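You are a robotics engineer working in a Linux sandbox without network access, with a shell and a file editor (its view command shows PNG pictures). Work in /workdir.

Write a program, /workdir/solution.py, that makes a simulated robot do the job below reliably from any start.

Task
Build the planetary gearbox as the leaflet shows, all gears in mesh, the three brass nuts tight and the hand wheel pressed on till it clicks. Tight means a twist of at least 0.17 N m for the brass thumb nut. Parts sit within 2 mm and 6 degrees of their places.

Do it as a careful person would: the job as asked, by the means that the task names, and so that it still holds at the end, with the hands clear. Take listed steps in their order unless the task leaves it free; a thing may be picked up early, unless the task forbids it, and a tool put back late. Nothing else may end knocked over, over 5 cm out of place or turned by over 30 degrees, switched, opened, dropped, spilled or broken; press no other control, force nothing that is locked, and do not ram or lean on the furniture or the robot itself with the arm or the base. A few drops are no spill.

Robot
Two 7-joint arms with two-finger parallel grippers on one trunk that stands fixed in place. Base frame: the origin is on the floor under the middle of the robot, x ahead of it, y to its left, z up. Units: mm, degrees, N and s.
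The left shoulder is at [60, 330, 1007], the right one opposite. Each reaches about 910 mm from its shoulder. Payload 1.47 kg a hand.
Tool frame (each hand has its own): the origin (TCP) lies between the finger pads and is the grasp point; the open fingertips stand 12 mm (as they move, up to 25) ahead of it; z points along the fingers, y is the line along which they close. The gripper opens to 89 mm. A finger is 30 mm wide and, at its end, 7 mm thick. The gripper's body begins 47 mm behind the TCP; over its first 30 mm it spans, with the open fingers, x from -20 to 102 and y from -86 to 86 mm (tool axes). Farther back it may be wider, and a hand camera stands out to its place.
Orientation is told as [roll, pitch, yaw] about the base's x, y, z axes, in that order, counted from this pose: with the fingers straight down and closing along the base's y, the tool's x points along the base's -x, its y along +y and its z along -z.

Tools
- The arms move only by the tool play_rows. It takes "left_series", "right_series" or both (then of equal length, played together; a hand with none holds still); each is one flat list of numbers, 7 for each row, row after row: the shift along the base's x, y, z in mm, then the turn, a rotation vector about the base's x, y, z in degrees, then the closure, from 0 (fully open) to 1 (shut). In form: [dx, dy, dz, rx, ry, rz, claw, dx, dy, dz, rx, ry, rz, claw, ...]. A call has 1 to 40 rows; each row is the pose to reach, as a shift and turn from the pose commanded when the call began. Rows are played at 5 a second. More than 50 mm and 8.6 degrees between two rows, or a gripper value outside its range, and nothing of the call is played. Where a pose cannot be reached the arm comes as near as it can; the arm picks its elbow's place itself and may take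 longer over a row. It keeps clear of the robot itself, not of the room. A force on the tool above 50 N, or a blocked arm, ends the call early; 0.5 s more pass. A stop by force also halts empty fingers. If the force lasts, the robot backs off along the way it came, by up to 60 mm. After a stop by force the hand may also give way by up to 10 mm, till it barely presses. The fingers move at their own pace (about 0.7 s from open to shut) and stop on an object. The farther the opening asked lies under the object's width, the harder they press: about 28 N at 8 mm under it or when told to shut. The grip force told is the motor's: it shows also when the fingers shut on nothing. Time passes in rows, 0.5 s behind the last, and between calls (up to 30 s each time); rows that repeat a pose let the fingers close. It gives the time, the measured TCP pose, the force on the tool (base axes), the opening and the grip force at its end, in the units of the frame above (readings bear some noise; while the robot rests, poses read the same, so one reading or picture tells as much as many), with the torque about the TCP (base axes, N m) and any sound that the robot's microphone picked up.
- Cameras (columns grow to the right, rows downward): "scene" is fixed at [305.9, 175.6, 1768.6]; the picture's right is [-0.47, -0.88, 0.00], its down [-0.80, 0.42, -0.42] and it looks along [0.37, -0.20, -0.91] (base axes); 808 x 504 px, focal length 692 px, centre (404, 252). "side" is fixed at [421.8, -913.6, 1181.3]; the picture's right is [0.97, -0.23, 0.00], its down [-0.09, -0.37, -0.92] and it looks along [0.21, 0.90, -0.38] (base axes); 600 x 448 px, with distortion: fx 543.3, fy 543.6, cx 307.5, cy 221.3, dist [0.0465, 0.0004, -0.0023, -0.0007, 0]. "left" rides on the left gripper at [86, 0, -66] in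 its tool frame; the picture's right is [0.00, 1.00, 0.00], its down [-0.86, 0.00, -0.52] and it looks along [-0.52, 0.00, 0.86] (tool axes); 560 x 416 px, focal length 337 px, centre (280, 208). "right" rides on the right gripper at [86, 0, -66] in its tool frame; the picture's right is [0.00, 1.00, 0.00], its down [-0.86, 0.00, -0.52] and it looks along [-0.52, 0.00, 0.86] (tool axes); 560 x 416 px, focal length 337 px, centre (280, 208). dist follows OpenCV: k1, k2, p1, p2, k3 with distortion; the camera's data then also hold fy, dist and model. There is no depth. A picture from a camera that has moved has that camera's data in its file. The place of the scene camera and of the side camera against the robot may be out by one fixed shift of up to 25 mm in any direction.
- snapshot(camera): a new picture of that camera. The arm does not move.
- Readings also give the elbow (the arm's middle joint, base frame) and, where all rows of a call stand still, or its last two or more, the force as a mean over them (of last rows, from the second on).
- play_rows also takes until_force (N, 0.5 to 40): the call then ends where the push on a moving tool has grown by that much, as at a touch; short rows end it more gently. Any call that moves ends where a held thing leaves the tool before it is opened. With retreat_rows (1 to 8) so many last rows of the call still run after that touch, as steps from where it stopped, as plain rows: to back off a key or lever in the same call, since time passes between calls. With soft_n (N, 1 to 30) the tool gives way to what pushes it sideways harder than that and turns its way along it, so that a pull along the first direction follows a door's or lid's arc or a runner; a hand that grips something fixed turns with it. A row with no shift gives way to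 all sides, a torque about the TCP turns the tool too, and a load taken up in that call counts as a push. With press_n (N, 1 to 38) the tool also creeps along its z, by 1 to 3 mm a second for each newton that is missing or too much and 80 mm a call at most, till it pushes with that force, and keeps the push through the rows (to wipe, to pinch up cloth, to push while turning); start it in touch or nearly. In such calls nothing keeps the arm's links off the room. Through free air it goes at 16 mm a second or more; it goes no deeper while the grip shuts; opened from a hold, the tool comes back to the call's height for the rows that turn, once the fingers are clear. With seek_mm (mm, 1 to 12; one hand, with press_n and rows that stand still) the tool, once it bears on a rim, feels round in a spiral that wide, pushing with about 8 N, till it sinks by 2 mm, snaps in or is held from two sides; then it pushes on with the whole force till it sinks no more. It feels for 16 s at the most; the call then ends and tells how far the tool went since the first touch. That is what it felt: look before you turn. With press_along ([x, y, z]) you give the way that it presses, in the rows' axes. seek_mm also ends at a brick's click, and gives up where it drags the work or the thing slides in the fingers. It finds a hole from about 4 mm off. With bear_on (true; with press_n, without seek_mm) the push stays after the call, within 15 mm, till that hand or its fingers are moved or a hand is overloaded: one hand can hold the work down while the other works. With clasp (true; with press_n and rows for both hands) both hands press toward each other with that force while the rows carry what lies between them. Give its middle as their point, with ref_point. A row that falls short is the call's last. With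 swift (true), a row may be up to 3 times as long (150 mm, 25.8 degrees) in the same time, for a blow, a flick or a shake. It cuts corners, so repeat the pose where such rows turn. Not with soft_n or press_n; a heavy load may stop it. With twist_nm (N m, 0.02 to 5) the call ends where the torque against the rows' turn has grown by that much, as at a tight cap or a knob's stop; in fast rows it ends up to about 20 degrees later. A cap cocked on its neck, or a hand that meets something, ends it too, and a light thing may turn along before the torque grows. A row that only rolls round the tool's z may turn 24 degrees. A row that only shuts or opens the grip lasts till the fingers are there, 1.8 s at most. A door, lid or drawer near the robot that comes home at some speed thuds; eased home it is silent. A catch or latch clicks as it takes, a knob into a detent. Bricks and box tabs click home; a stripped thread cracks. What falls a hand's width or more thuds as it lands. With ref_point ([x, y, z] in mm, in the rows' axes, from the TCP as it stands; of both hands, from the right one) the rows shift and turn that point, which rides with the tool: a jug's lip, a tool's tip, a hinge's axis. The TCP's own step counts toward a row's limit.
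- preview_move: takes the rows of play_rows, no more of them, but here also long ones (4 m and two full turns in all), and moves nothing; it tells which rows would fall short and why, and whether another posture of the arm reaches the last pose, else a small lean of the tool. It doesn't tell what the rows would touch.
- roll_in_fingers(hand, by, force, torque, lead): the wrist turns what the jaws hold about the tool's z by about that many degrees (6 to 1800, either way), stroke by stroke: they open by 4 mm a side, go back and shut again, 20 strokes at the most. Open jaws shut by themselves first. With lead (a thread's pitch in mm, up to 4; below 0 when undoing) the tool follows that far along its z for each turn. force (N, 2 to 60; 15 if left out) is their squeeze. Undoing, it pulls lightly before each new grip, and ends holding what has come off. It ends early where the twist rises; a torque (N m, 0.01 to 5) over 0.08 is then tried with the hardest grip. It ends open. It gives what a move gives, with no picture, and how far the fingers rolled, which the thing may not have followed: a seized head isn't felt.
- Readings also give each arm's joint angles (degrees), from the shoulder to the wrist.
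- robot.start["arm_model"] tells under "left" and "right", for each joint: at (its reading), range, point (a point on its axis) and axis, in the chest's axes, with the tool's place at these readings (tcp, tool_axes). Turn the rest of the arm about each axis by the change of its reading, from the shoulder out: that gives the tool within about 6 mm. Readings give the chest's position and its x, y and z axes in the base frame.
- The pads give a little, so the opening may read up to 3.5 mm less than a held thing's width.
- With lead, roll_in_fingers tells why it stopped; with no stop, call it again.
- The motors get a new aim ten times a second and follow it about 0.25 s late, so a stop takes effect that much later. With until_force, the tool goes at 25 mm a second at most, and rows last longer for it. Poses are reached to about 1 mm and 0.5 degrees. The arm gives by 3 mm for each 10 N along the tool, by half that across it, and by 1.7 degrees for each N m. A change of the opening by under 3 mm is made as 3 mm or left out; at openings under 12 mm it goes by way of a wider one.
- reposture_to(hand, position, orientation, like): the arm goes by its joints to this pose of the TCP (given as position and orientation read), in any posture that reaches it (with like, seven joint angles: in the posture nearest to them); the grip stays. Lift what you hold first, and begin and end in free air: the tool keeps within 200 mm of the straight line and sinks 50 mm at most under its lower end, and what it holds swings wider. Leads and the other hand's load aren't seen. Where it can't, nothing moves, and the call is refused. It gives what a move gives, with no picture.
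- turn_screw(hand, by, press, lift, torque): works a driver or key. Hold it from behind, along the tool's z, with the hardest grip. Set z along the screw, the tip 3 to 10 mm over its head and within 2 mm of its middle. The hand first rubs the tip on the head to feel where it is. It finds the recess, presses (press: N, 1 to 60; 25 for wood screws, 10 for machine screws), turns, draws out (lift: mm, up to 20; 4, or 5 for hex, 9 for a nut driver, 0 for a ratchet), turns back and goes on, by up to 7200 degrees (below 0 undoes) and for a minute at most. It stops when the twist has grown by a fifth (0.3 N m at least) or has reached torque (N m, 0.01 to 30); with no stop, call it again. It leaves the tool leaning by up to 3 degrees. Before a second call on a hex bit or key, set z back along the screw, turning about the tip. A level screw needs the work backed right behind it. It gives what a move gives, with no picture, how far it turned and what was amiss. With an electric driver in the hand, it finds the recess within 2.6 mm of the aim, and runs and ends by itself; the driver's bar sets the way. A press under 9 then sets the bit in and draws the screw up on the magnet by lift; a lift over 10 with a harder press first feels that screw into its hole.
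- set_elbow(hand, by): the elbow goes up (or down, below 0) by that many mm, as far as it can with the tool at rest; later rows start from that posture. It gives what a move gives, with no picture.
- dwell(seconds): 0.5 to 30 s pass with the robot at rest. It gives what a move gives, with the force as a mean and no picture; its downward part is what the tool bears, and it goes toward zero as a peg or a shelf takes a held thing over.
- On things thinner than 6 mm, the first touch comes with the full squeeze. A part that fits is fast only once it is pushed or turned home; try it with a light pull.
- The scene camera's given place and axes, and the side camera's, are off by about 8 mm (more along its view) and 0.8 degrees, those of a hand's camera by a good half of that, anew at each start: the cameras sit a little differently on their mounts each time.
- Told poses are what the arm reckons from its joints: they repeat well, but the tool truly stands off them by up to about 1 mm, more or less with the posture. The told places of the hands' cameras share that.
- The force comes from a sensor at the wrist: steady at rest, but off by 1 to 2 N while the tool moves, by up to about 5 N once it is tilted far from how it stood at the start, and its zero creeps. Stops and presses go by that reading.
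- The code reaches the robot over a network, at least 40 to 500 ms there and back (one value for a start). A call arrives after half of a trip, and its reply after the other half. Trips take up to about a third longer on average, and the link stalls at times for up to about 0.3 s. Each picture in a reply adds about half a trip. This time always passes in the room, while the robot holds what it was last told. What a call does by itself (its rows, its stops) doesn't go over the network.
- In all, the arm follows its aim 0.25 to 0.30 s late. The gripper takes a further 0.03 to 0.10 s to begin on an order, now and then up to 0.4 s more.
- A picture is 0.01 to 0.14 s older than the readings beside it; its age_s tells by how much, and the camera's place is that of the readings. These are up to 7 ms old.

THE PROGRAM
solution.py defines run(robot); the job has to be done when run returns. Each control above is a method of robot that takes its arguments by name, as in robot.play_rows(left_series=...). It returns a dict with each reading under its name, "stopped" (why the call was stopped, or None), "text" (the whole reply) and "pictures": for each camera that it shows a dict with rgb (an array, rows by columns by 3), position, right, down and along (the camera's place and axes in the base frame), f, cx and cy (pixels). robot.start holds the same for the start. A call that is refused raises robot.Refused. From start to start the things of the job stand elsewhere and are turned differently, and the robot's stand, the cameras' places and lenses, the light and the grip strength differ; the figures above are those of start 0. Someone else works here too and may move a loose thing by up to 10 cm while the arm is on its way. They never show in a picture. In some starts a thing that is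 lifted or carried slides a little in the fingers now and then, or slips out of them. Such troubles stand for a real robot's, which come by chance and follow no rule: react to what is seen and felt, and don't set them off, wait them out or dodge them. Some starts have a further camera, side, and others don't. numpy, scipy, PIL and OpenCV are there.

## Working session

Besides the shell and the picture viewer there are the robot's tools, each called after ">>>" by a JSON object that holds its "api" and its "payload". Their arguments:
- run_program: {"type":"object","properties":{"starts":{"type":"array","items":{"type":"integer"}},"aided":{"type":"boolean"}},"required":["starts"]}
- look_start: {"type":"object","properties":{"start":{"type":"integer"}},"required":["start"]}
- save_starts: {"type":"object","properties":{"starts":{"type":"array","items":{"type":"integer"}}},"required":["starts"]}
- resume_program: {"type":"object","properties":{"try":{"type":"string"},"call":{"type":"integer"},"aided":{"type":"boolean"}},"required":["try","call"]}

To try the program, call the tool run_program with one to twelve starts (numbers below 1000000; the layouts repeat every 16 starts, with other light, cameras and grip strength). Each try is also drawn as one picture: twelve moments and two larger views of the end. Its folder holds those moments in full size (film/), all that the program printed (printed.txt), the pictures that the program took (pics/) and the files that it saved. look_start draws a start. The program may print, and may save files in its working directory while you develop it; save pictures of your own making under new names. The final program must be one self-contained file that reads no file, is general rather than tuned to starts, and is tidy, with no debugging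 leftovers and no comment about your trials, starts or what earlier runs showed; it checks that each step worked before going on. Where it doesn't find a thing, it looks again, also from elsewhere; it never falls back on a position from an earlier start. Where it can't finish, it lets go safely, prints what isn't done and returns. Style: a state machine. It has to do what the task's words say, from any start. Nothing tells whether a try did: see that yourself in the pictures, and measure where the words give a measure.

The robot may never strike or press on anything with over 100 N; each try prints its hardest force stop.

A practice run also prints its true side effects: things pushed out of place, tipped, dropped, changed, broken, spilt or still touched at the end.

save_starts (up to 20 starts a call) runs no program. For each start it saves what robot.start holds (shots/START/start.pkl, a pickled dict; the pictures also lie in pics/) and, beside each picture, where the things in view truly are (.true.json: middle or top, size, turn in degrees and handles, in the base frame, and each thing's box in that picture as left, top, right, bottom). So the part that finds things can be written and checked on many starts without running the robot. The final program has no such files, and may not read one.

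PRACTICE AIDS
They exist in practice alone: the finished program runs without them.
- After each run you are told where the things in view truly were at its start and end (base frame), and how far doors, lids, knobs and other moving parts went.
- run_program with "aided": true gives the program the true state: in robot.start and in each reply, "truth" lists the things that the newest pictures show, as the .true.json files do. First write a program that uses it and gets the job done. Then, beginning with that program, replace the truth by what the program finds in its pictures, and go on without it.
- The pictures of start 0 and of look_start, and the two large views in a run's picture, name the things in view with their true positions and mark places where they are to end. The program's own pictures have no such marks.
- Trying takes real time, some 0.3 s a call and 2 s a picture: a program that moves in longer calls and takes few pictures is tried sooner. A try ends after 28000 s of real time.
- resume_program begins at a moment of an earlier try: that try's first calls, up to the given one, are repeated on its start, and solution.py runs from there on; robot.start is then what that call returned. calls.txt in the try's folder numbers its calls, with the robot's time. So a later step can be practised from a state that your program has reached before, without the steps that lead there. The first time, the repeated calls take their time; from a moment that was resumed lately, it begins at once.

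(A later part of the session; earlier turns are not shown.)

```bash
cd /workdir; cat dev/src/60_finding.py
```

```text
# ---------------------------------------------------------------- finding things

# Colours are log ratios of red and of blue to green, counted from those of the board; shadows hardly change them.
WOOD = vec(0.33, -0.28)
GREY = vec(0.16, 0.04)
HUES = {"teal": 180, "blue": 135, "yellow": -76, "orange": -37, "red": -2}
TINTS = {
    RING: ("teal",), OUTPUT_CARRIER: ("blue",), MIDDLE_CARRIER: ("yellow",), NUT: ("yellow", "grey"),
    PLANET: ("orange",), WHEEL: ("red",), BASE: ("grey",), COVER: ("grey",), STAND: ("grey",),
    LARGE_BEARING: ("grey",), SUN: ("grey",), SMALL_BEARING: ("grey", "red"), SPACER: ("grey",),
}
SHINY = (LARGE_BEARING, SMALL_BEARING, SUN)


def disc(radius):
    return cv2.getStructuringElement(cv2.MORPH_ELLIPSE, (2 * int(round(radius)) + 1,) * 2)


def opened(mask, radius):
    return cv2.morphologyEx(mask.astype(np.uint8), cv2.MORPH_OPEN, disc(radius))


def wood_colour(view):
    """The commonest colour among the brighter pixels of a wide picture."""
    colours = view.chroma[view.light > np.median(view.light)]
    counts, *edges = np.histogram2d(*colours.T, bins=50, range=[(-1, 1), (-1.4, 0.6)])
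    peak = np.unravel_index(cv2.GaussianBlur(counts, (0, 0), 1).argmax(), counts.shape)
    guess = vec(edges[0][peak[0]], edges[1][peak[1]]) + 0.02
    return np.median(colours[norm(colours - guess, axis=1) < 0.1], 0)


def find_board(view):
    """The pose of the board's top in a wide picture; its known length tells how far below the camera it is."""
    wood = wood_colour(view)
    brightness = np.median(view.light[norm(view.chroma - wood, axis=2) < 0.08])
    green = (norm(view.chroma - wood + WOOD, axis=2) < 0.14) & (view.light > brightness - 0.9)
    count, labels, stats, _ = cv2.connectedComponentsWithStats(opened(green, 3))
    for label in 1 + np.argsort(-stats[1:, cv2.CC_STAT_AREA])[:3]:
        spots = view.on_level(np.argwhere(labels == label)[:, ::-1], view.eye[2] - 1000)
        corners = cv2.boxPoints(cv2.minAreaRect(spots[:, :2].astype(np.float32)))
        short, long = sorted((corners[1] - corners[0], corners[2] - corners[1]), key=norm)
        middle = view.eye + (vec(*corners.mean(0), spots[0, 2]) - view.eye) * 2 * BOARD_HALF[1] / norm(long)
        if abs(norm(short) / norm(long) - BOARD_HALF[0] / BOARD_HALF[1]) < 0.05:
            pose = frame(middle, join(wrap(bearing_of(short), 180)))
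            pose = fit(BOARD, pose, [view], vec(30, 30, 30, 0.01, 0.01, 5), spans=(5, 4, 3, 2))
            if support(BOARD, pose, [view]) > 0.3:
                return pose
    return None


def find_leaflet(view, board):
    """The leaflet's pose, from the step between paper and wood along its lower edge and its sides."""
    paper = np.clip(norm(view.chroma - wood_colour(view), axis=2) / 0.2, 0, 1).astype(np.float32)
    half = LEAFLET_SIZE[0] / 2
    border = [(0, y, 0, 0, 1) for y in np.linspace(-half + 8, half - 8, 24)]
    border += [(0, side * half, z, -side, 0) for z in np.linspace(10, 130, 8) for side in (1, -1)]
    border = np.array(border)
    inward = np.c_[0 * border[:, 0], border[:, 3:]] * 5
    places = carry(board, np.array([(BOARD_HALF[0] + x, y, -BOARD_THICKNESS)
                                    for x in range(5, 160, 4) for y in range(-240, 241, 5)]))
    best = (-1, None)
    for heading in np.arange(-26, 26.1, 2) + heading_of(board):
        axes = turn(UP * heading) @ turn((0, LEAFLET_LEAN, 0))
        inner, outer = (view.lookup(paper, places[:, None] + (border[:, :3] + way) @ axes.T)
                        for way in (inward, -inward))
        step = (inner - outer).mean(1)
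        if step.max() > best[0]:
            best = (step.max(), frame(places[step.argmax()], axes))
    return fit(LEAFLET, best[1], [view], vec(5, 5, 0.01, 0.01, 0.01, 1), spans=(3, 2, 2))


def read(bench, view):
    """Mark what the view shows: 1 for a thing, -1 for bare board or table, 0 where there is no telling."""
    to_board = inverse(bench.board)
    eye = carry(to_board, view.eye).astype(np.float32)
    rays = (view.rays(view.pixels()) @ to_board[:3, :3].T).astype(np.float32)
    top, foot = (eye[:2] + rays[..., :2] * (z - eye[2]) / np.minimum(rays[..., 2:], -0.05)
                 for z in (0, -BOARD_THICKNESS))
    fringe = 1.5 + 1.5 / view.scale(view.on_level(view.centre, bench.level))
    depth, foot_depth = (np.minimum(*np.moveaxis(BOARD_HALF - abs(spots), -1, 0)) for spots in (top, foot))
    on_board, on_table = depth > fringe, depth < -fringe
    view.on_side = ~on_board & (foot_depth > -fringe)
    clear = ~masked_off(bench, view)
    view.known = clear & (on_board | cv2.inRange(foot, *map(tuple, bench.table)).astype(bool))
    chroma, light, wood = against_background(view, view.known & on_board, view.known & on_table & ~view.on_side)
    along = chroma @ wood / (wood @ wood)
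    from_board = np.maximum(length(chroma) / 0.09, light / 0.6)
    from_wood = length(chroma - np.clip(along, 0.9, 1.35)[..., None] * wood) / 0.19
    from_either = length(chroma - np.clip(along, 0, 1.5)[..., None] * wood) / 0.2
    apart = np.where(on_board, from_board, np.where(on_table, from_wood, from_either))
    usual = cv2.medianBlur(cv2.resize(light, None, fx=1 / 12, fy=1 / 12, interpolation=cv2.INTER_AREA), 5)
    dimness = cv2.resize(np.clip(usual, -0.6, 0.3), light.shape[::-1]) - light
    apart = np.maximum(apart, dimness / np.where(view.on_side, 1.8, 1.05))
    view.foreground = np.clip(4 * (apart - 1), np.clip(4 * dimness - 1.5, -1, -0.1), 1).astype(np.float32) * view.known
    view.wooden = np.where(clear, np.where((from_wood < 1) & (light > -1), 1, -1), 0).astype(np.float32)
    offset = chroma - GREY.astype(np.float32)
    nearest = np.argmax([offset @ polar(1, angle)[:2].astype(np.float32) for angle in HUES.values()], 0)
    coloured = length(offset) > 0.3
    view.tints = {name: np.uint8(coloured & (nearest == k)) for k, name in enumerate(HUES)}
    view.tints["grey"] = np.uint8(~coloured)
    view.likeness = {}


def length(image):
    return np.hypot(image[..., 0], image[..., 1])


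def against_background(view, on_board, on_table):
    """The view's colours and brightness counted from the bare board's, and the colour of the wood."""
    areas = [area[::3, ::3] for area in (on_board, on_table)]
    board, wood = (np.median(view.chroma[::3, ::3][area], 0) if area.sum() > 400 else None for area in areas)
    if board is None:
        board = 0 * WOOD if wood is None else wood - WOOD
    if wood is None or norm(wood - board - WOOD) > 0.2:
        wood = board + WOOD
    lights = view.light[::3, ::3][areas[0] | areas[1]]
    brightness = np.percentile(lights, 60) if len(lights) else np.median(view.light)
    return view.chroma - np.float32(board), view.light - np.float32(brightness), np.float32(wood - board)


def table_around(bench, views):
    """How far the table's top goes on before and beside the board, as far as that matters."""
    table = bench.table.copy()
    for end, axis in ((0, 0), (0, 1), (1, 1)):
        away = np.arange(8, 170.0)
        local = np.full((len(away), 60, 3), -BOARD_THICKNESS)
        local[..., axis] = (2 * end - 1) * (BOARD_HALF[axis] + away[:, None])
        local[..., 1 - axis] = np.linspace(-1, 1, 60) * BOARD_HALF[1 - axis]
        votes = sum(view.lookup(view.wooden, carry(bench.board, local)).sum(1) for view in views)
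        table[end, axis] = local[max(np.cumsum(votes).argmax() - 2, 0), 0, axis]
    return table


def masked_off(bench, view):
    """The pixels taken up by the hand, the leaflet and the prop behind it."""
    coarse = view.pixels(4)
    rays = view.rays(coarse.reshape(-1, 2))
    to_sheet = inverse(bench.leaflet)
    eye, local = carry(to_sheet, view.eye), rays @ to_sheet[:3, :3].T
    spot = eye - local * eye[0] / np.maximum(local[:, :1], 1e-3)
    mask = (abs(spot[:, 1:] - (0, LEAFLET_SIZE[1] / 2)) < LEAFLET_SIZE / 2 + 9).all(1)
    foot = carry(inverse(level_pose(bench.leaflet)), view.on_level(coarse.reshape(-1, 2), bench.leaflet[2, 3]))
    mask |= (foot[:, 0] > 0) & (abs(foot[:, 1]) < LEAFLET_SIZE[0] / 2 + 12 + foot[:, 0])
    mask |= view.behind_fingers(view.eye + 400 * rays, margin=2.5)
    mask = mask.reshape(coarse.shape[:2]).astype(np.float32)
    return cv2.resize(mask, view.light.shape[::-1]) > 0.2


def likeness(view, shape):
    """The foreground, where it has the colour of a part. Bright steel mirrors the ground, so that counts less."""
    key = TINTS[shape], shape in SHINY
    if key not in view.likeness:
        matching = np.any([view.tints[tint] for tint in TINTS[shape]], 0)
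        values = np.where(matching | (view.foreground < 0), view.foreground, -0.15 * view.foreground)
        view.likeness[key] = np.maximum(values, -0.4 if shape in SHINY else -1)
    return view.likeness[key]


def cell_of(shape):
    return max(0.7, shape.size / 16)


def square_grid(count):
    steps = np.arange(-count, count + 1.0)
    return np.stack(np.meshgrid(steps, steps), -1)


def facing_plane(view, place):
    """Two directions across the line of sight to a place."""
    sight = unit(place - view.eye)
    across = unit(np.cross(view.axes[:, 1], sight))
    return np.array([across, np.cross(sight, across)])


def silhouette(view, shape, pose, points):
    """Which of the points lie on a line of sight through the part."""
    to_part = inverse(pose)
    beyond = carry(to_part, view.eye + 2 * (points.reshape(-1, 3) - view.eye))
    return shape.hides(beyond, carry(to_part, view.eye), margin=0.3).reshape(points.shape[:-1])


def likely_poses(shape, near, reach, views, attitudes, levels):
    """For each attitude the resting pose whose silhouettes cover most of the part's colour, the best first."""
    step = cell_of(shape)
    inner = int(shape.size / step) + 2
    outer = int((reach + 25) / step)
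    shifts = square_grid(int(reach / step)).reshape(-1, 2) * step
    shifts = np.c_[shifts, 0 * shifts[:, 0]][norm(shifts, axis=1) <= reach]
    levels, patches = levels(near + shifts, shape.radius), []
    for view in views:
        basis = facing_plane(view, near)
        patch = view.lookup(likeness(view, shape), near + square_grid(inner + outer) @ basis * step)
        patches.append((view, basis, patch, near + square_grid(inner) @ basis * step))
    found = []
    for axes in attitudes:
        pose = frame(near - axes[:, 2] * shape.height / 2, axes)
        lowest = shape.lowest(pose)
        moves = np.vstack([shifts[where] + UP * (level - lowest) for level, where in levels])
        total = np.zeros(len(moves))
        for view, basis, patch, plane in patches:
            cover = cv2.matchTemplate(patch, silhouette(view, shape, pose, plane).astype(np.float32), cv2.TM_CCORR)
            sight = near - view.eye
            cells = moves @ basis.T / step / (1 + moves @ sight / (sight @ sight))[:, None]
            columns, rows = np.clip(np.round(cells).astype(int) + outer, 0, 2 * outer).T
            total += cover[rows, columns]
        found.append((total.max(), shifted(pose, moves[total.argmax()])))
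    return [pose for _, pose in sorted(found, key=lambda item: -item[0])]


def best_heading(shape, pose, views, others, span=2):
    if not shape.period:
        return pose
    step = np.degrees(0.7 * span / views[0].scale(pose[:3, 3]) / min(shape.radius, 50))
    turns = np.linspace(0, shape.period, int(np.ceil(shape.period / step)), endpoint=False)
    return max((pose @ spin(angle) for angle in turns), key=lambda p: support(shape, p, views, others, span))


class Match:
    """A part fitted to the views from a rough pose, and rated by how well they bear it out."""

    def __init__(self, shape, pose, views, others, slack, spans):
        self.shape = shape
        self.pose, seen = fit_with_play(shape, pose, views, slack, spans, others)
        shares = np.concatenate([confirmed(view, shape, pose, others) for pose, view in zip(seen, views)])
        self.support = shares.sum() / max(len(shares), 25)
        evidence = max((shares - 0.25).sum() / len(views), 1)
        self.discord = max(norm((pose - self.pose)[:3, 3]) for pose in seen)
        values, tinted = np.concatenate([coverage(shape, pose, view) for pose, view in zip(seen, views)], 1)
        self.fill = values.sum() / max(np.maximum(abs(values), 0.2).sum(), 1)
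        self.area = np.maximum(values, 0).sum() * cell_of(shape) ** 2 / len(views)
        self.coloured = tinted.sum() > 0.06 * (values > 0).sum()
        self.standing = tilt_of(self.pose) < 0.1
        self.merit = (0.6 * self.support + 0.25 * np.log(evidence) + 0.15 * self.fill + 0.2 * np.log(max(self.area, 1))
                      - 0.05 * max(self.discord - 1, 0) + 0.09 * self.standing)

    @property
    def likely(self):
        return self.support > 0.4 and self.fill > 0.15 and self.coloured and self.discord < 5

    @property
    def sure(self):
        return self.likely and self.support > 0.56 and self.fill > 0.3


def coverage(shape, pose, view):
    """The likeness within a part's silhouette, and where that shows the part's main tint."""
    step, middle = cell_of(shape), shape.middle(pose)
    plane = middle + square_grid(int(shape.size / step) + 2) @ facing_plane(view, middle) * step
    values, tinted = (view.lookup(image, plane) for image in (likeness(view, shape), view.tints[TINTS[shape][0]]))
    return np.array([values, tinted * (values > 0)])[:, silhouette(view, shape, pose, plane)]


def settled(bench, shape, pose, views, others):
    """The match for a pose that is nearly right; a part that stands on the board or the table stands level."""
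    slack = vec(6, 6, 4 if len(views) > 1 else 0.2, 6, 6, 20)
    match = Match(shape, pose, views, others, slack, (4, 3, 2, 2))
    if shape.reversible and tilt_of(match.pose) > 90:
        match.pose = shape.reversed(match.pose)
    middle = shape.middle(match.pose)
    floor = float(bench.floor(middle))
    if tilt_of(match.pose) < 12 and abs(middle[2] - shape.height / 2 - floor) < 4.5:
        upright = level_pose(shifted(match.pose, middle - match.pose[:3, 3]))
        upright[2, 3] = floor
        standing = Match(shape, upright, views, others, vec(6, 6, 0.001, 0.001, 0.001, 20), (4, 3, 2, 2))
        feet = carry(standing.pose, shape.skin[shape.skin[:, 2] < BOARD_THICKNESS - 1])
        if standing.support > match.support - 0.06 and bench.floor(feet + (middle - feet) * 0.1).max() <= floor:
            return standing
    return match


def refine(bench, shape, pose, views, others):
    """The match for a rough pose. One view alone cannot tell a part's height."""
    slack = vec(6, 6, 4 if len(views) > 1 else 0.2, 6, 6, 20)
    wide = int(np.clip(3 * views[0].scale(pose[:3, 3]), 3, 8))
    pose = best_heading(shape, pose, views, others, wide)
    pose, seen = fit_with_play(shape, pose, views, slack, (wide, wide, 4, 3), others)
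    return settled(bench, shape, pose @ inverse(seen[0]) @ best_heading(shape, seen[0], views[:1], others), views, others)


def flat_attitudes(shape):
    return [np.eye(3)] + ([] if shape.reversible else [turn((180, 0, 0))])


def leaning_attitudes(shape):
    tilts = (8, 16, 26) if shape.radius > 45 else range(15, 91 if shape.reversible else 151, 15)
    return [turn(polar(tilt, way)) for tilt in tilts for way in range(0, 360, 20)]


def search(bench, shape, near, reach, views, attitudes, without=None):
    """The best match of a part lying near a place in one of the attitudes."""
    poses = []
    for pose in likely_poses(shape, near, reach, views, attitudes, bench.levels):
        apart = all(angle_between(pose[:3, 2], other[:3, 2]) > 300 / shape.size for other in poses)
        if len(poses) < 5 and apart:
            poses.append(pose)
    others = bench.blockers(near, without)
    return max((refine(bench, shape, pose, views, others) for pose in poses), key=lambda match: match.merit)


def polish(bench, match, views, without=None):
    """Shake a match out of the false fits that look-alike edges offer."""
    shape, random = match.shape, np.random.default_rng(0)
    others = bench.blockers(shape.middle(match.pose), without)
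    since_better = 0
    while since_better < (8 if match.sure else 20) and match.support < 0.8:
        step = random.normal(size=6) * np.repeat((1.6, 130 / shape.size), 3)
        other = refine(bench, shape, nudged(match.pose, shape.middle(match.pose), np.eye(3), step), views, others)
        since_better = 0 if other.merit > match.merit + 0.015 else since_better + 1
        match = max(match, other, key=lambda match: match.merit)
    return match


def views_of(bench, place, radius, views, without=None):
    """Up to three views that show a place well, from sides that differ."""
    points = place + np.array([polar(radius, angle, z) for angle in range(0, 360, 45) for z in (-6, 10)])
    others = [item for item in bench.blockers(place, without) if norm((item[1][:3, 3] - place)[:2]) > radius + 10]
    rated = [(view.shows(points, others).mean(), view) for view in views]
    rated = [(share ** 4 * unit(view.eye - place)[2] / norm(view.eye - place), view)
             for share, view in rated if share > 0.6]
    chosen = []
    for _, view in sorted(rated, key=lambda item: -item[0]):
        if len(chosen) < 3 and all(angle_between(view.eye - place, other.eye - place) > 12 for other in chosen):
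            chosen.append(view)
    return chosen


def stamp(mask, view, thing):
    """Mark the pixels that a thing accounts for."""
    points = carry(thing.pose, thing.shape.skin)
    radius = (3.5 + thing.doubt) * view.scale(thing.middle)
    pixels = view.project(points)
    pixels = pixels[((pixels > -radius) & (pixels < view.size + radius)).all(1)]
    for x, y in np.unique(np.round(pixels / 2).astype(int), axis=0) * 2:
        cv2.circle(mask, (int(x), int(y)), int(radius + 1.5), 1, -1)


class Blob:
    """A patch of one colour that nothing known accounts for."""

    def __init__(self, bench, view, tint, mask):
        self.view, self.tint, self.mask = view, tint, mask
        pixels = np.argwhere(mask)[:, ::-1]
        self.spots = view.on_level(pixels, float(bench.floor(view.on_level(pixels.mean(0), bench.level))) + 9)
        self.place = self.spots.mean(0)
        self.radius = norm(self.spots - self.place, axis=1).max()
        self.area = len(pixels) / view.scale(self.place) ** 2
        self.cut = view.known[cv2.dilate(mask.astype(np.uint8), disc(2)) > 0].mean() < 0.98 or (
            (pixels.min(0) < 2) | (pixels.max(0) > view.size - 3)).any()


def blobs_in(bench, view, explained):
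    scale = view.scale(view.on_level(view.centre, bench.level))
    fresh = (view.foreground > 0) & (explained == 0)
    found = []
    for tint, area in view.tints.items():
        mask = cv2.morphologyEx(area * fresh, cv2.MORPH_CLOSE, disc(1.2 * scale))
        count, labels, stats, _ = cv2.connectedComponentsWithStats(opened(mask, 1.6 * scale))
        found += [Blob(bench, view, tint, labels == k) for k in range(1, count) if stats[k, 4] > 45 * scale ** 2]
    return [blob for blob in found if blob.area > 55 and view.on_side[blob.mask].mean() < 0.8]


def identify(bench, blob, views):
    """The best match of any part that a blob may belong to."""
    shapes = [shape for shape, tints in TINTS.items()
              if blob.tint in tints and shape is not BASE and blob.area > 0.3 * shape.radius ** 2]
    if not shapes:
        return None
    views = views_of(bench, blob.place, min(blob.radius, 45), views) or [blob.view]
    matches = []
    for attitudes in (flat_attitudes, leaning_attitudes):
        for shape in shapes:
            reach = min(abs(blob.radius - shape.radius), 30) + shape.height / 3 + 9
            matches.append(search(bench, shape, blob.place, reach, views, attitudes(shape)))
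        matches.sort(key=lambda match: -match.merit - match.coloured)
        if matches[0].sure and matches[0].standing and matches[0].area > 0.7 * blob.area:
            return matches[0]
    matches = [polish(bench, match, views) for match in matches[:3] if match.merit > matches[0].merit - 0.4]
    return max((match for match in matches if match.likely), key=lambda match: match.merit, default=None)


def clutter(bench, blob):
    """A stand-in for something that is no part of the job, to keep the hands off it."""
    shape = Shape("clutter", min(1.5 * blob.radius, 45))
    outline = np.unique(np.round((blob.spots - blob.place)[:, :2] / 4), axis=0) * 4
    shape.skin = np.array([(x, y, z) for x, y in outline for z in np.linspace(2, shape.height, 5)])
    return Thing(shape, frame(blob.place - UP * 9), doubt=2.0)


def still_there(bench, thing, views):
    """Whether the views leave room for a thing where it was; two of them also correct its pose."""
    views = views_of(bench, thing.middle, min(thing.shape.radius, 45), views, thing)
    if not views or thing.shape not in TINTS:
        return not views
    if len(views) == 1:
        return coverage(thing.shape, thing.pose, views[0])[0].sum() >= 0
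    match = settled(bench, thing.shape, thing.pose, views, bench.blockers(thing.middle, thing))
    if match.sure:
        thing.pose, thing.doubt = match.pose, 0.0
    return match.sure


def examine(bench, thing, views):
    """Make sure of how a part lies, from close views of it."""
    shape = thing.shape
    match = settled(bench, shape, thing.pose, views, bench.blockers(thing.middle, thing))
    if not (match.standing and match.support > 0.7):
        rivals = [search(bench, shape, thing.middle, 8, views, attitudes(shape), thing)
                  for attitudes in (flat_attitudes, leaning_attitudes)]
        match = polish(bench, max([match] + rivals, key=lambda match: match.merit), views, thing)
    thing.pose = match.pose
    return match.sure


def update(bench, views, near=UP, reach=np.inf):
    """Bring the loose things within some reach of a place up to date with what the views show."""
    bench.things = [thing for thing in bench.things
                    if norm((thing.middle - near)[:2]) > reach or still_there(bench, thing, views)]
    explained = {view: np.zeros(view.light.shape, np.uint8) for view in views}
    for view, thing in itertools.product(views, bench.around()):
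        stamp(explained[view], view, thing)
    blobs = [blob for view in views for blob in blobs_in(bench, view, explained[view])
             if norm((blob.place - near)[:2]) < reach + 20]
    unknown = []
    for blob in sorted(blobs, key=lambda blob: (blob.cut, blob.tint == "grey", -blob.area)):
        if (explained[blob.view][blob.mask] > 0).mean() > 0.5:
            continue
        if sum(norm(other.place - blob.place) < 15 for other in unknown) > 1:
            continue
        match = identify(bench, blob, views)
        if match and not bench.overlaps(match.shape, match.pose):
            thing = bench.add(match.shape, match.pose)
            for view in views:
                stamp(explained[view], view, thing)
        else:
            unknown.append(blob)
    for blob in unknown:
        votes = [view.lookup(view.foreground * (1 - explained[view]), blob.spots[None, ::3]).mean() for view in views]
        if blob.area > 120 and sum(vote > 0.3 for vote in votes) > 1 and sum(votes) > 0:
            bench.things.append(clutter(bench, blob))
            for view in views:
                stamp(explained[view], view, bench.things[-1])
```

```bash
cd /workdir; cat dev/src/20_models.py
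```

```text
# ---------------------------------------------------------------- shapes of the parts

STUD_CIRCLE = 46.1
PIN_CIRCLE = 21.65
TOOTH_PITCH = 30.0
BOARD_HALF = vec(147, 317)
BOARD_THICKNESS = 14.0
LEAFLET_SIZE = vec(420, 297)
LEAFLET_LEAN = 30.0
SQUARE = np.array([(1.0, 1, 0), (-1, 1, 0), (-1, -1, 0), (1, -1, 0)])


def thirds(radius):
    return [polar(radius, angle) for angle in (0, 120, 240)]


class Shape:
    """A part's edges and solid cylinders. Its origin is the middle of its foot, z is its axis."""

    def __init__(self, name, height, period=None, reversible=False):
        self.name = name
        self.height = height
        self.period = period
        self.reversible = reversible
        self.points = np.zeros((0, 3))
        self.tangents = np.zeros((0, 3))
        self.walls = []
        self.solids = np.zeros((0, 6))
        self.skin = np.zeros((0, 3))

    def add(self, points, tangents):
        self.points = np.vstack([self.points, points])
        self.tangents = np.vstack([self.tangents, tangents])

    def circle(self, radius, z, at=(0, 0), count=None, phase=0.0):
        count = count or int(np.clip(radius * 3, 10, 80))
        a = (np.arange(count) + phase) * 2 * np.pi / count
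        self.add(np.c_[at[0] + radius * np.cos(a), at[1] + radius * np.sin(a), 0 * a + z],
                 np.c_[-np.sin(a), np.cos(a), 0 * a])

    def line(self, start, end, count):
        steps = (np.arange(count)[:, None] + 0.5) / count
        self.add(start + (end - start) * steps, np.tile(unit(end - start), (count, 1)))

    def polygon(self, corners, count):
        for k in range(len(corners)):
            self.line(vec(*corners[k - 1]), vec(*corners[k]), count)

    def flanks(self, teeth, tip, root, z, count):
        """Both flanks of each tooth; tip and root are (radius, half width)."""
        for k, side in itertools.product(range(teeth), (1, -1)):
            axes = turn(UP * 360 * k / teeth)
            self.line(axes @ vec(tip[0], side * tip[1], z), axes @ vec(root[0], side * root[1], z), count)

    def wall(self, radius, low, high, at=(0, 0)):
        """A round wall, whose outline depends on where it is seen from."""
        count = int(np.clip((high - low) / 2, 3, 14))
        self.walls += [(at[0], at[1], radius, z) for z in np.linspace(low, high, count)]

    def solid(self, radius, low, high, at=(0, 0), hole=0.0, core=None):
        """A cylinder of the part. Only its core hides things, where it has teeth."""
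        self.solids = np.vstack([self.solids, [at[0], at[1], core or radius, hole, low, high]])
        count = max(6, int(radius * 2.5))
        rim = np.array([polar(1, a) for a in np.arange(count) * 360 / count])
        rings = [(radius, z) for z in np.linspace(low, high, 2 + int((high - low) / 4))]
        rings += [(r, high) for r in np.arange(radius - 4, hole, -4)]
        self.skin = np.vstack([self.skin] + [rim * r + vec(at[0], at[1], z) for r, z in rings])

    def join(self, other, pose):
        """Take in another shape that stands upright."""
        self.add(carry(pose, other.points), other.tangents @ pose[:3, :3].T)
        lift = pose[2, 3]
        self.walls += [(*carry(pose, vec(x, y, 0))[:2], radius, z + lift) for x, y, radius, z in other.walls]
        solids = [(*carry(pose, vec(x, y, 0))[:2], radius, hole, low + lift, high + lift)
                  for x, y, radius, hole, low, high in other.solids]
        self.solids = np.vstack([self.solids, solids])

    def edges_from(self, eye):
        """Edge points and their directions as seen from an eye given in the part's frame."""
        if not self.walls:
            return self.points, self.tangents
        x, y, radius, z = np.array(self.walls).T
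        toward = np.arctan2(eye[1] - y, eye[0] - x)
        spread = np.arccos(np.minimum(1, radius / np.hypot(eye[0] - x, eye[1] - y)))
        outline = [np.c_[x + radius * np.cos(a), y + radius * np.sin(a), z]
                   for a in (toward + spread, toward - spread)]
        return np.vstack([self.points] + outline), np.vstack([self.tangents, np.tile(UP, (2 * len(x), 1))])

    def hides(self, points, eye, margin=-0.25):
        """Which points, given in the part's frame, the part hides from the eye."""
        x, y, radius, hole, low, high = self.solids.T[:, :, None]
        sight = eye - points
        rise = np.where(abs(sight[:, 2]) < 1e-6, 1e-6, sight[:, 2])
        ends = np.clip([(low - margin - points[:, 2]) / rise, (high + margin - points[:, 2]) / rise], 0, 1)
        first, last = ends.min(0), ends.max(0)
        dx, dy = points[:, 0] - x, points[:, 1] - y
        nearest = -(dx * sight[:, 0] + dy * sight[:, 1]) / (sight[:, 0] ** 2 + sight[:, 1] ** 2 + 1e-9)
        at_first, at_last, closest = (np.hypot(dx + sight[:, 0] * t, dy + sight[:, 1] * t)
                                      for t in (first, last, np.clip(nearest, first, last)))
        through_hole = (hole > 0) & (np.maximum(at_first, at_last) <= hole - margin)
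        return ((last > first) & (closest < radius + margin) & ~through_hole).any(0)

    def radius(self):
        return norm(self.skin[:, :2], axis=1).max()

    def size(self):
        """The radius of the ball round the part's middle that holds it."""
        return norm(self.skin - UP * self.height / 2, axis=1).max()

    def lowest(self, pose):
        return carry(pose, self.skin)[:, 2].min()

    def middle(self, pose):
        return carry(pose, UP * self.height / 2)

    def reversed(self, pose):
        return pose @ frame(UP * self.height, turn((180, 0, 0)))


def gear_teeth(shape, height, faces):
    for z in faces:
        shape.flanks(12, (12.0, 0.02), (9.5, 1.31), z, 3)
        shape.circle(11.4, z, count=12)
        shape.circle(8.6, z, count=12, phase=0.5)
    shape.solid(12.6, 0, height, hole=3.3 if shape.reversible else 0, core=10.5)


def make_base():
    shape = Shape("base", 85.0, period=360)
    shape.polygon(SQUARE * 59.3 + UP * 10.3, 24)
    shape.circle(40.3, 36.0)
    shape.circle(16.3, 34.7)
    shape.solid(40.4, 27, 36.1, hole=16.9)
    for at in thirds(STUD_CIRCLE):
        shape.wall(2.78, 41, 79, at)
        shape.wall(7.8, 12, 31, at)
        shape.circle(2.0, 85, at)
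        shape.solid(2.8, 33, 84.5, at)
        shape.circle(7.8, 35.5, at)
        shape.solid(7.8, 10, 35.5, at)
    plate = [(0, 0, 58.5, 0, 0, 9.5)] + [(x, y, 20, 0, 0, 9.5) for x, y, _ in SQUARE * 38.5]
    shape.solids = np.vstack([shape.solids, plate])
    grid = np.linspace(-60, 60, 31)
    plate = [(x, y, z) for x in grid for y in grid for z in (0, 5, 10)
             if z == 10 or max(abs(x), abs(y)) == 60]
    shape.skin = np.vstack([shape.skin, plate])
    return shape


def make_board():
    shape = Shape("board", 0.0)
    shape.polygon(SQUARE * (*BOARD_HALF, 0), 60)
    x, y = BOARD_HALF
    rim = [(u, side * y) for u in np.arange(-x, x, 3) for side in (1, -1)]
    rim += [(side * x, v) for v in np.arange(-y, y, 3) for side in (1, -1)]
    shape.skin = np.array([(u, v, z) for u, v in rim for z in (0, -BOARD_THICKNESS / 2)])
    return shape


def make_leaflet():
    """The sheet lies in its own y-z plane, with the origin in the middle of its lower edge."""
    width, height = LEAFLET_SIZE
    shape = Shape("leaflet", height)
    shape.polygon([(0, y * width / 2, (z + 1) * height / 2) for y, z, _ in SQUARE], 40)
    shape.skin = np.array([(0, y, z) for y in np.linspace(-width / 2, width / 2, 60)
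                           for z in np.linspace(0, height, 43)])
    return shape


def make_bearing(name, height, radius, seal, hole):
    shape = Shape(name, height, reversible=True)
    for z, rim in ((0, 0.3), (height, height - 0.3)):
        shape.circle(radius, rim)
        for r in (*seal, hole):
            shape.circle(r, z)
    shape.wall(radius, 1, height - 1)
    shape.solid(radius, 0.2, height - 0.2, hole=hole)
    return shape


def make_carrier(name, height, disc):
    shape = Shape(name, height, period=120)
    for z in disc:
        shape.circle(29.05, z)
    shape.solid(29.05, *disc)
    for at in thirds(PIN_CIRCLE):
        shape.wall(3.0, disc[1] + 1, height - 1.5, at)
        shape.circle(2.1, height, at)
        shape.solid(3.0, disc[1], height - 0.5, at)
    if name == "middle carrier":
        shape.solid(12.6, 0, disc[0], core=10.5)
    else:
        shape.wall(7.4, 1, disc[0] - 1)
        shape.solid(7.4, 0, disc[0])
    return shape


def make_planet():
    shape = Shape("planet", 11.0, period=TOOTH_PITCH, reversible=True)
    gear_teeth(shape, 11.0, (0, 11.0))
    for z in (0, 11.0):
        shape.circle(3.7, z, count=20)
    return shape


def make_sun():
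    shape = Shape("input sun", 49.0, period=TOOTH_PITCH)
    gear_teeth(shape, 11.5, (0, 11.5))
    shape.wall(3.9, 14, 46)
    shape.circle(2.9, 49, count=16)
    shape.solid(3.95, 11.5, 48.5)
    return shape


def add_lugs(shape, height):
    for at in thirds(STUD_CIRCLE):
        for z in (0, height):
            shape.circle(7.85, z, at)
        shape.circle(3.4, height, at, count=14)
        shape.solid(7.85, 0, height, at, hole=3.4)


def make_ring():
    shape = Shape("ring", 18.0, period=120, reversible=True)
    for z in (0, 18.0):
        shape.circle(40.4, z)
    shape.flanks(36, (31.0, 0.0), (34.0, 1.8), 18.0, 2)
    shape.circle(30.7, 18.0, count=36)
    shape.circle(34.45, 18.0, count=36, phase=0.5)
    shape.solid(40.4, 0, 18.0, hole=31.0)
    add_lugs(shape, 18.0)
    return shape


def make_cover():
    shape = Shape("cover", 15.0, period=120)
    for radius, z in ((40.3, 0), (40.3, 5.8), (15.8, 15), (11.1, 15), (5.8, 9)):
        shape.circle(radius, z)
    shape.solid(40.3, 0, 5.8)
    shape.solid(15.8, 5.8, 15, hole=11.1)
    add_lugs(shape, 5.8)
    return shape


def make_nut():
    shape = Shape("nut", 14.2)
    for radius, z in ((11.15, 14.2), (3.15, 14.2), (11.6, 4.9), (6.0, 0), (3.15, 0)):
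        shape.circle(radius, z, count=36 if radius > 7 else 16)
    shape.wall(11.8, 6, 12.7)
    shape.wall(6.0, 0.8, 4.2)
    shape.solid(11.9, 4.9, 14.2, hole=3.15, core=11.15)
    shape.solid(6.0, 0, 4.9, hole=3.15)
    return shape


def make_tube(name, height, radius, hole):
    shape = Shape(name, height, reversible=True)
    for z in (0, height):
        shape.circle(radius, z, count=32)
        shape.circle(hole, z, count=20)
    shape.wall(radius, 1, height - 1)
    shape.solid(radius, 0, height, hole=hole)
    return shape


def make_wheel():
    shape = Shape("hand wheel", 19.5, period=TOOTH_PITCH)
    for z in (10.2, 19.5):
        shape.flanks(12, (23.7, 0.3), (21.4, 4.6), z, 3)
    shape.circle(9.5, 0)
    shape.wall(9.5, 1, 9)
    shape.solid(23.7, 10.2, 19.5, core=21.4)
    shape.solid(9.5, 0, 10.2)
    return shape


BOARD = make_board()
LEAFLET = make_leaflet()
BASE = make_base()
LARGE_BEARING = make_bearing("large bearing", 8.0, 15.85, (9.6, 13.8), 7.35)
SMALL_BEARING = make_bearing("small bearing", 7.0, 10.8, (5.55, 9.25), 3.9)
OUTPUT_CARRIER = make_carrier("output carrier", 34.0, (19.4, 24.2))
MIDDLE_CARRIER = make_carrier("middle carrier", 28.0, (12.3, 17.1))
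PLANET = make_planet()
SUN = make_sun()
RING = make_ring()
COVER = make_cover()
NUT = make_nut()
SPACER = make_tube("spacer", 10.0, 7.4, 4.0)
STAND = make_tube("stand", 20.0, 15.0, 7.8)
WHEEL = make_wheel()


def fingertip(gap):
    """How far the fingertips stand ahead of the TCP at an opening."""
    return np.interp(gap, (0, 12.8, 26.8, 44.8, 66.8, 78, 89), (25, 25.4, 25.1, 23.4, 19.6, 16.4, 12.2))


@functools.lru_cache(maxsize=64)
def gripper_boxes(gap):
    """The hand as boxes in the tool frame, each as (low corner, high corner); the camera is last."""
    tip, y = fingertip(gap), gap / 2
    finger = [(15, y, y + 7, tip - 40, tip), (7.5, y + 7, y + 13, tip - 45, tip - 9),
              (13.5, y + 3, y + 19, tip - 53, tip - 39)]
    finger += [(7, y + 3, y + 19 + 10 * k, tip - 60 - 8 * k, tip - 37 - 7.5 * k) for k in (1, 2, 3)]
    boxes = [((-x, min(s * a, s * b), low), (x, max(s * a, s * b), high))
             for x, a, b, low, high in finger for s in (1, -1)]
    boxes += [((-28, -53, -110), (28, 53, -46)), ((-55, -45, -250), (45, 45, -80)),
              ((20, -48, -95), (104, 48, -53))]
    return np.array(boxes, float)
```

```bash
cd /workdir; dev/lg 019_start3 | grep -E "CHECK|TROUBLE" | awk '{printf "%s %s %s %s %s | ", $2,$3,$4,$5,$6} END{print ""}' | fold -w 4000; echo; X="settled|^       |^  grip" dev/lg 019_start3 440 706 | head -150
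```

```text
48 t112 make_room large bearing | 48 t112 shift_base large bearing | 72 t188 choose large bearing | 77 t203 fetch large bearing | 83 t217 fit_part large bearing | 94 t240 check large bearing | 98 t245 choose output carrier | 102 t252 plan_move output carrier | 102 t252 move_part output carrier | 112 t278 choose output carrier | 116 t285 fetch output carrier | 122 t304 fit_part output carrier | 133 t330 check output carrier | 137 t335 choose planet  | 143 t351 fetch planet  | 150 t377 fit_part planet  | 157 t391 check planet  | 167 t411 choose planet  | 172 t425 fetch planet  | 178 t439 fit_part planet  | 188 t463 check planet  | 200 t494 choose planet  | 204 t503 fetch planet  | 210 t518 fit_part planet  | 221 t543 check planet  | 225 t548 mesh_planets ring  | 255 t610 choose ring  | 261 t626 plan_move ring  | 261 t626 move_part ring  | 271 t646 choose ring  | 275 t652 fetch ring  | 281 t669 fit_part ring  | 289 t692 check ring  | 293 t697 choose middle carrier | 298 t714 fetch middle carrier | 304 t730 fit_part middle carrier | 312 t750 check middle carrier | 321 t769 choose planet  | 326 t782 fetch planet  | 332 t795 fit_part planet  | 341 t816 check planet  | 352 t846 choose planet  | 357 t859 fetch planet  | 363 t874 fit_part planet  | 370 t890 check planet  | 382 t921 choose planet  | 387 t934 fetch planet  | 393 t946 fit_part planet  | 401 t968 check planet  | 411 t1000 mesh_planets ring  | 420 t1018 choose ring  | 425 t1035 fetch ring  | 431 t1044 fit_part ring  | 441 t1078 check ring  | 445 t1083 choose input sun | 450 t1097 fetch input sun | 456 t1107 fit_part input sun | 466 t1128 check input sun | 476 t1149 choose cover  | 480 t1157 fetch cover  | 486 t1176 fit_part cover  | 498 t1208 check cover  | 502 t1212 choose small bearing | 506 t1220 fetch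 small bearing | 512 t1230 fit_part small bearing | 523 t1258 check small bearing | 527 t1262 choose nut  | 531 t1268 fetch nut  | 537 t1278 fit_part nut  | 547 t1301 check nut  | 551 t1307 tighten_nut nut  | 559 t1448 choose nut  | 563 t1456 plan_move nut  | 563 t1456 move_part nut  | 573 t1474 choose nut  | 577 t1481 fetch nut  | 583 t1489 fit_part nut  | 592 t1520 check nut  | 596 t1526 tighten_nut nut  | 604 t1664 choose nut  | 608 t1673 fetch nut  | 614 t1682 fit_part nut  | 628 t1732 check nut  | 632 t1738 tighten_nut spacer  | 640 t1872 choose spacer  | 644 t1880 fetch spacer  | 650 t1892 fit_part spacer  | 662 t1939 check spacer  | 666 t1944 choose hand wheel | 670 t1953 fetch hand wheel | 676 t1962 fit_part hand wheel | 689 t1998 check hand wheel | 693 t2002 press   | 702 t2036 choose   | 702 t2036 finish   | 

CHECK 441 t1078 check ring
 box [142] [623.11 -68.74 754.03] h-0.1 t0.0 0.57
 SEATED ring v142 [-0.6 0.1 -0.1] h-0.1 t0.4 s0.69
 float v142 [-11.3 18.7]c0.7/0.5 [-11.1 -18.7]c0.1/0.6 [21.3 0.2]c-0.1/0.4
CHECK 445 t1083 choose input sun
 inspect input sun v144 [616.99 -273.08 753.8] h2.7 t0.0
CHECK 450 t1097 fetch input sun
 held v146 [-1.15 -0.18 49.11] p0.9 r0.5 h-0.7 0.62
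CHECK 456 t1107 fit_part input sun
 held v147 [-0.48 -0.06 49.1] p0.6 r0.5 h-0.6 0.62
 box [147] [623.27 -67.65 754.4] h0.1 t0.0 0.63
 held v148 [-0.98 -0.13 49.09] p0.5 r0.4 h-0.5 0.64
 box [148] [622.89 -67.85 754.49] h0.0 t0.0 0.62
 held v149 [-1.09 -0.2 49.09] p0.5 r0.4 h-0.6 0.68
 box [149] [622.77 -67.9 754.48] h0.0 t0.0 0.63
 lowered -0.1 lat [0.8 0.2] mouth [-0.4 0.1] 0.3 F [-0.3 0. 2.9]
CHECK 466 t1128 check input sun
 box [151] [623.21 -67.72 754.12] h-0.0 t0.0 0.69
 SEATED input sun v151 [1. 0.2 4.4] h1.2 t0.3 s0.66
 box [152] [623.13 -67.86 754.66] h-0.0 t0.0 0.63
 pushed 0.1
 float v151 [0.8 0.2]h31.7
CHECK 476 t1149 choose cover
 inspect cover v154 [777.82 -377.52 753.8] h119.9 t0.0
CHECK 480 t1157 fetch cover
 held v156 [-1.17 -0.07 33.34] p5.9 r0.3 h104.5 0.59
CHECK 486 t1176 fit_part cover
 held v157 [-0.66 -0.51 32.54] p5.8 r0.4 h104.4 0.62
 box [157] [623.2 -67.32 754.71] h0.0 t0.0 0.67
 held v158 [-0.81 -0.03 32.96] p5.9 r0.4 h104.3 0.61
 box [158] [622.91 -67.85 754.38] h0.1 t0.0 0.67
 held v159 [-0.63 -0.08 32.88] p5.9 r0.4 h104.4 0.61
 box [159] [623.07 -67.91 754.34] h0.1 t0.0 0.67
 lowered 0.6 lat [0.4 0.1] mouth [0. 0.] 0.0 F [-1.3 -0.6 3.6]
CHECK 498 t1208 check cover
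 box [161] [622.9 -67.51 753.56] h-0.0 t0.0 0.81
 SEATED cover v161 [-0.4 0.2 0.7] h-0.2 t0.7 s0.67
 float v161 [-0.1 1.4]h11.0
CHECK 502 t1212 choose small bearing
 inspect small bearing v163 [531.86 -267.03 739.8] h-0.4 t0.0
CHECK 506 t1220 fetch small bearing
 held v165 [-0.55 -0.12 26.87] p1.8 r0.2 h-0.2 0.75
CHECK 512 t1230 fit_part small bearing
 held v166 [-0.24 0.18 26.89] p0.8 r0.2 h-0.2 0.72
 box [166] [623. -67.73 753.98] h0.1 t0.0 0.60
 held v167 [0.34 -0.23 26.84] p-0.6 r0.2 h-0.2 0.65
 box [167] [623.18 -67.26 754.05] h0.2 t0.0 0.59
 held v168 [-0.24 0.08 26.81] p0.2 r0.2 h-0.2 0.71
 box [168] [623.08 -67.7 754.08] h0.2 t0.0 0.60
 lowered 5.2 lat [0.1 0.7] mouth [-0.1 1.4] 0.0 F [-0.8 0.1 3.3]
CHECK 523 t1258 check small bearing
 box [170] [622.92 -67.94 753.96] h-0.0 t0.0 0.70
 SEATED small bearing v170 [-0.2 0.3 0.8] h-1.3 t2.2 s0.87
 float v170 [-0.9 2.3]h3.2
CHECK 527 t1262 choose nut
 inspect nut v172 [526.08 -109.42 739.8] h-0.0 t0.0
CHECK 531 t1268 fetch nut
 held v174 [0.12 0.11 30.15] p-0.7 r0.3 h-165.2 0.79
CHECK 537 t1278 fit_part nut
 held v175 [-0.32 0.14 30.05] p0.4 r0.3 h-165.6 0.72
 box [175] [623.35 -67.74 754.19] h0.1 t0.0 0.61
 held v176 [-0.03 0.16 30.15] p-0.7 r0.3 h-165.2 0.84
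 box [176] [623.33 -67.97 754.1] h0.1 t0.0 0.60
 !stop t1290.8 p[600.4 -108.4 867.92] F[0. -0.5 0.7] M[0.02, 0.01, -0.04] g23.7/25.0 touch
 nut z83.7 t1290.8 p[600.4 -108.4 867.92] F[0. -0.5 0.7] M[0.02, 0.01, -0.04] g23.7/25.0 touch
 !short t1297.2 p[599.7 -107.1 867.12] F[-2. 0.6 2.4] M[-0.02, 0.0, -0.02] g23.7/24.9 
 nut z82.9 t1297.2 p[599.7 -107.1 867.12] F[-2. 0.6 2.4] M[-0.02, 0.0, -0.02] g23.7/24.9 
CHECK 547 t1301 check nut
 box [178] [623.1 -68.13 753.93] h0.0 t0.0 0.71
 SEATED nut v178 [0.1 -0.1 1.2] h0.0 t1.4 s0.81
 float v178 [-2.2 1.2]h-10.2
CHECK 551 t1307 tighten_nut nut
 box [179] [623.28 -67.77 755.04] h-0.1 t0.0 0.58
 * t1380.5 p[598.9 -108.1 866.22] F[-0.1 0. 0.5] M[0.01, 0.0, -0.02] g35.5/0.0 {'fingers rolled': 1080.0, 'strokes': 7}
 TEXT clock: 1380.5 | 
 * t1446.0 p[599.5 -108.3 865.02] F[-0.2 -0.3 1.1] M[0.04, -0.01, -0.02] g35.5/0.1 the twist at the wrist rose to the torque asked for {'fingers rolled': 619.0, 'strokes'
 TEXT clock: 1446.0 | 
CHECK 559 t1448 choose nut
 inspect nut v181 [807. -89.15 753.8] h0.0 t0.0
CHECK 563 t1456 plan_move nut
CHECK 563 t1456 move_part nut
 held v183 [-11.68 -0.06 28.88] p18.1 r0.2 h-16.8 0.77
 !stop t1471.7 p[722.6 -182.8 786.82] F[0.4 0.2 0.6] M[-0.02, 0.09, -0.04] g23.0/23.6 touch
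CHECK 573 t1474 choose nut
 inspect nut v185 [720.15 -183.62 753.8] h-3.3 t0.0
CHECK 577 t1481 fetch nut
 held v187 [1.05 0.01 28.81] p-0.9 r-0.1 h-15.2 0.86
CHECK 583 t1489 fit_part nut
 held v188 [0.71 0.22 28.78] p-0.6 r-0.0 h-15.1 0.81
 box [188] [622.76 -68.17 754.34] h0.2 t0.0 0.53
 held v189 [1.1 0.39 28.81] p-0.8 r-0.0 h-15.0 0.78
 box [189] [622.64 -67.95 754.96] h0.3 t0.0 0.54
 !stop t1510.6 p[599.5 -28.9 868.22] F[0.4 -0.2 -0.5] M[0.03, 0.05, -0.03] g23.0/25.6 touch
 nut z84.4 t1510.6 p[599.5 -28.9 868.22] F[0.4 -0.2 -0.5] M[0.03, 0.05, -0.03] g23.0/25.6 touch
 !short t1516.8 p[598.6 -28.1 867.42] F[-2.8 -3.1 4.2] M[0.02, -0.03, -0.01] g23.0/25.8 
 nut z83.6 t1516.8 p[598.6 -28.1 867.42] F[-2.8 -3.1 4.2] M[0.02, -0.03, -0.01] g23.0/25.8 
CHECK 592 t1520 check nut
 box [191] [622.18 -68.18 753.92] h0.5 t0.0 0.65
 SEATED nut v191 [-0. 0.5 -1.2] h0.0 t0.9 s0.84
 float v191 [-2.2 1.1]h-20.2
CHECK 596 t1526 tighten_nut nut
 box [192] [622.63 -68.21 754.94] h0.5 t0.0 0.46
 * t1606.1 p[598.7 -28.8 865.52] F[-0.1 0.3 1.] M[-0.04, -0.01, -0.02] g35.8/0.0 {'fingers rolled': 1070.0, 'strokes': 7}
 TEXT clock: 1606.1 | 
 * t1662.6 p[598.6 -28.3 863.62] F[-0.4 0. 0.8] M[-0.01, -0.05, -0.03] g36.5/0.2 the twist at the wrist rose to the torque asked for {'fingers rolled': 634.0, 'strokes': 
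 TEXT clock: 1662.6 | 
CHECK 604 t1664 choose nut
 inspect nut v194 [639.74 -386.42 753.8] h-0.0 t0.0
CHECK 608 t1673 fetch nut
 held v196 [0.23 0.08 30.14] p-1.6 r-0.1 h0.4 0.83
CHECK 614 t1682 fit_part nut
 held v197 [0.07 0.31 30.28] p-1.0 r-0.1 h0.4 0.93
 box [197] [622.66 -67.6 754.28] h0.2 t0.0 0.47
 held v198 [-0.43 0.27 30.25] p-1.0 r-0.1 h0.4 0.94
 box [198] [622.69 -67.98 754.35] h0.1 t0.0 0.47
 held v199 [-0.44 0.21 30.23] p-1.0 r-0.1 h0.3 0.94
 box [199] [622.65 -67.96 754.39] h0.1 t0.0 0.45
 !stop t1722.2 p[668.4 -67.8 868.32] F[0.6 0.5 -0.8] M[-0.02, -0.04, -0.03] g23.0/25.5 touch
 nut z83.7 t1722.2 p[668.4 -67.8 868.32] F[0.6 0.5 -0.8] M[-0.02, -0.04, -0.03] g23.0/25.5 touch
 !short t1728.2 p[668.4 -67.9 867.52] F[-1.4 2.3 3.] M[-0.01, 0.05, -0.03] g23.0/26.0 
 nut z82.9 t1728.2 p[668.4 -67.9 867.52] F[-1.4 2.3 3.] M[-0.01, 0.05, -0.03] g23.0/26.0 
CHECK 628 t1732 check nut
 box [201] [622.59 -68.12 753.1] h0.4 t0.0 0.62
 SEATED nut v201 [0.2 -0. 2.1] h-0.0 t1.1 s0.81
 float v201 [-1.8 0.6]h-30.2
CHECK 632 t1738 tighten_nut spacer
 box [202] [623.56 -67.84 755.53] h0.8 t0.0 0.50
 * t1816.9 p[668.9 -66.9 867.92] F[-0.1 -0.3 1.3] M[0.04, -0.01, -0.03] g36.5/0.0 {'fingers rolled': 1080.0, 'strokes': 7}
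 TEXT clock: 1816.9 | 
 * t1870.7 p[669.1 -67.2 866.42] F[-0.6 -0.1 1.1] M[0.01, -0.09, -0.03] g35.5/0.0 the twist at the wrist rose to the torque asked for {'fingers rolled': 639.0, 'strokes':
 TEXT clock: 1870.7 | 
CHECK 640 t1872 choose spacer
 inspect spacer v204 [531.22 -308.06 739.8] h0.1 t0.0
CHECK 644 t1880 fetch spacer
 held v206 [-3.32 -0.14 31.81] p2.5 r0.2 h-0.0 0.80
CHECK 650 t1892 fit_part spacer
 held v207 [-2.85 -0.13 31.87] p1.1 r0.2 h0.0 0.65
 box [207] [623.65 -67.89 754.31] h0.5 t0.0 0.52
 held v208 [-3.59 -0.15 31.75] p1.5 r0.2 h0.0 0.62
 box [208] [623.5 -67.65 753.8] h0.3 t0.0 0.48
 held v209 [-3.21 -0.06 31.83] p1.2 r0.2 h0.0 0.64
 box [209] [623.54 -67.86 753.65] h0.4 t0.0 0.49
 lowered -1.2 lat [-1.4 0.9] mouth [-1.8 0.6] 0.0 F [-3.1 0.3 2.2]
CHECK 662 t1939 check spacer
 box [211] [623.39 -67.44 752.58] h0.3 t0.0 0.56
 SEATED spacer v211 [-0.1 0.5 1.5] h-0.2 t3.0 s0.77
 float v211 [-1.7 0.3]h-36.6
CHECK 666 t1944 choose hand wheel
 inspect hand wheel v213 [639.14 -450.13 742.74] h16.7 t8.6
CHECK 670 t1953 fetch hand wheel
```

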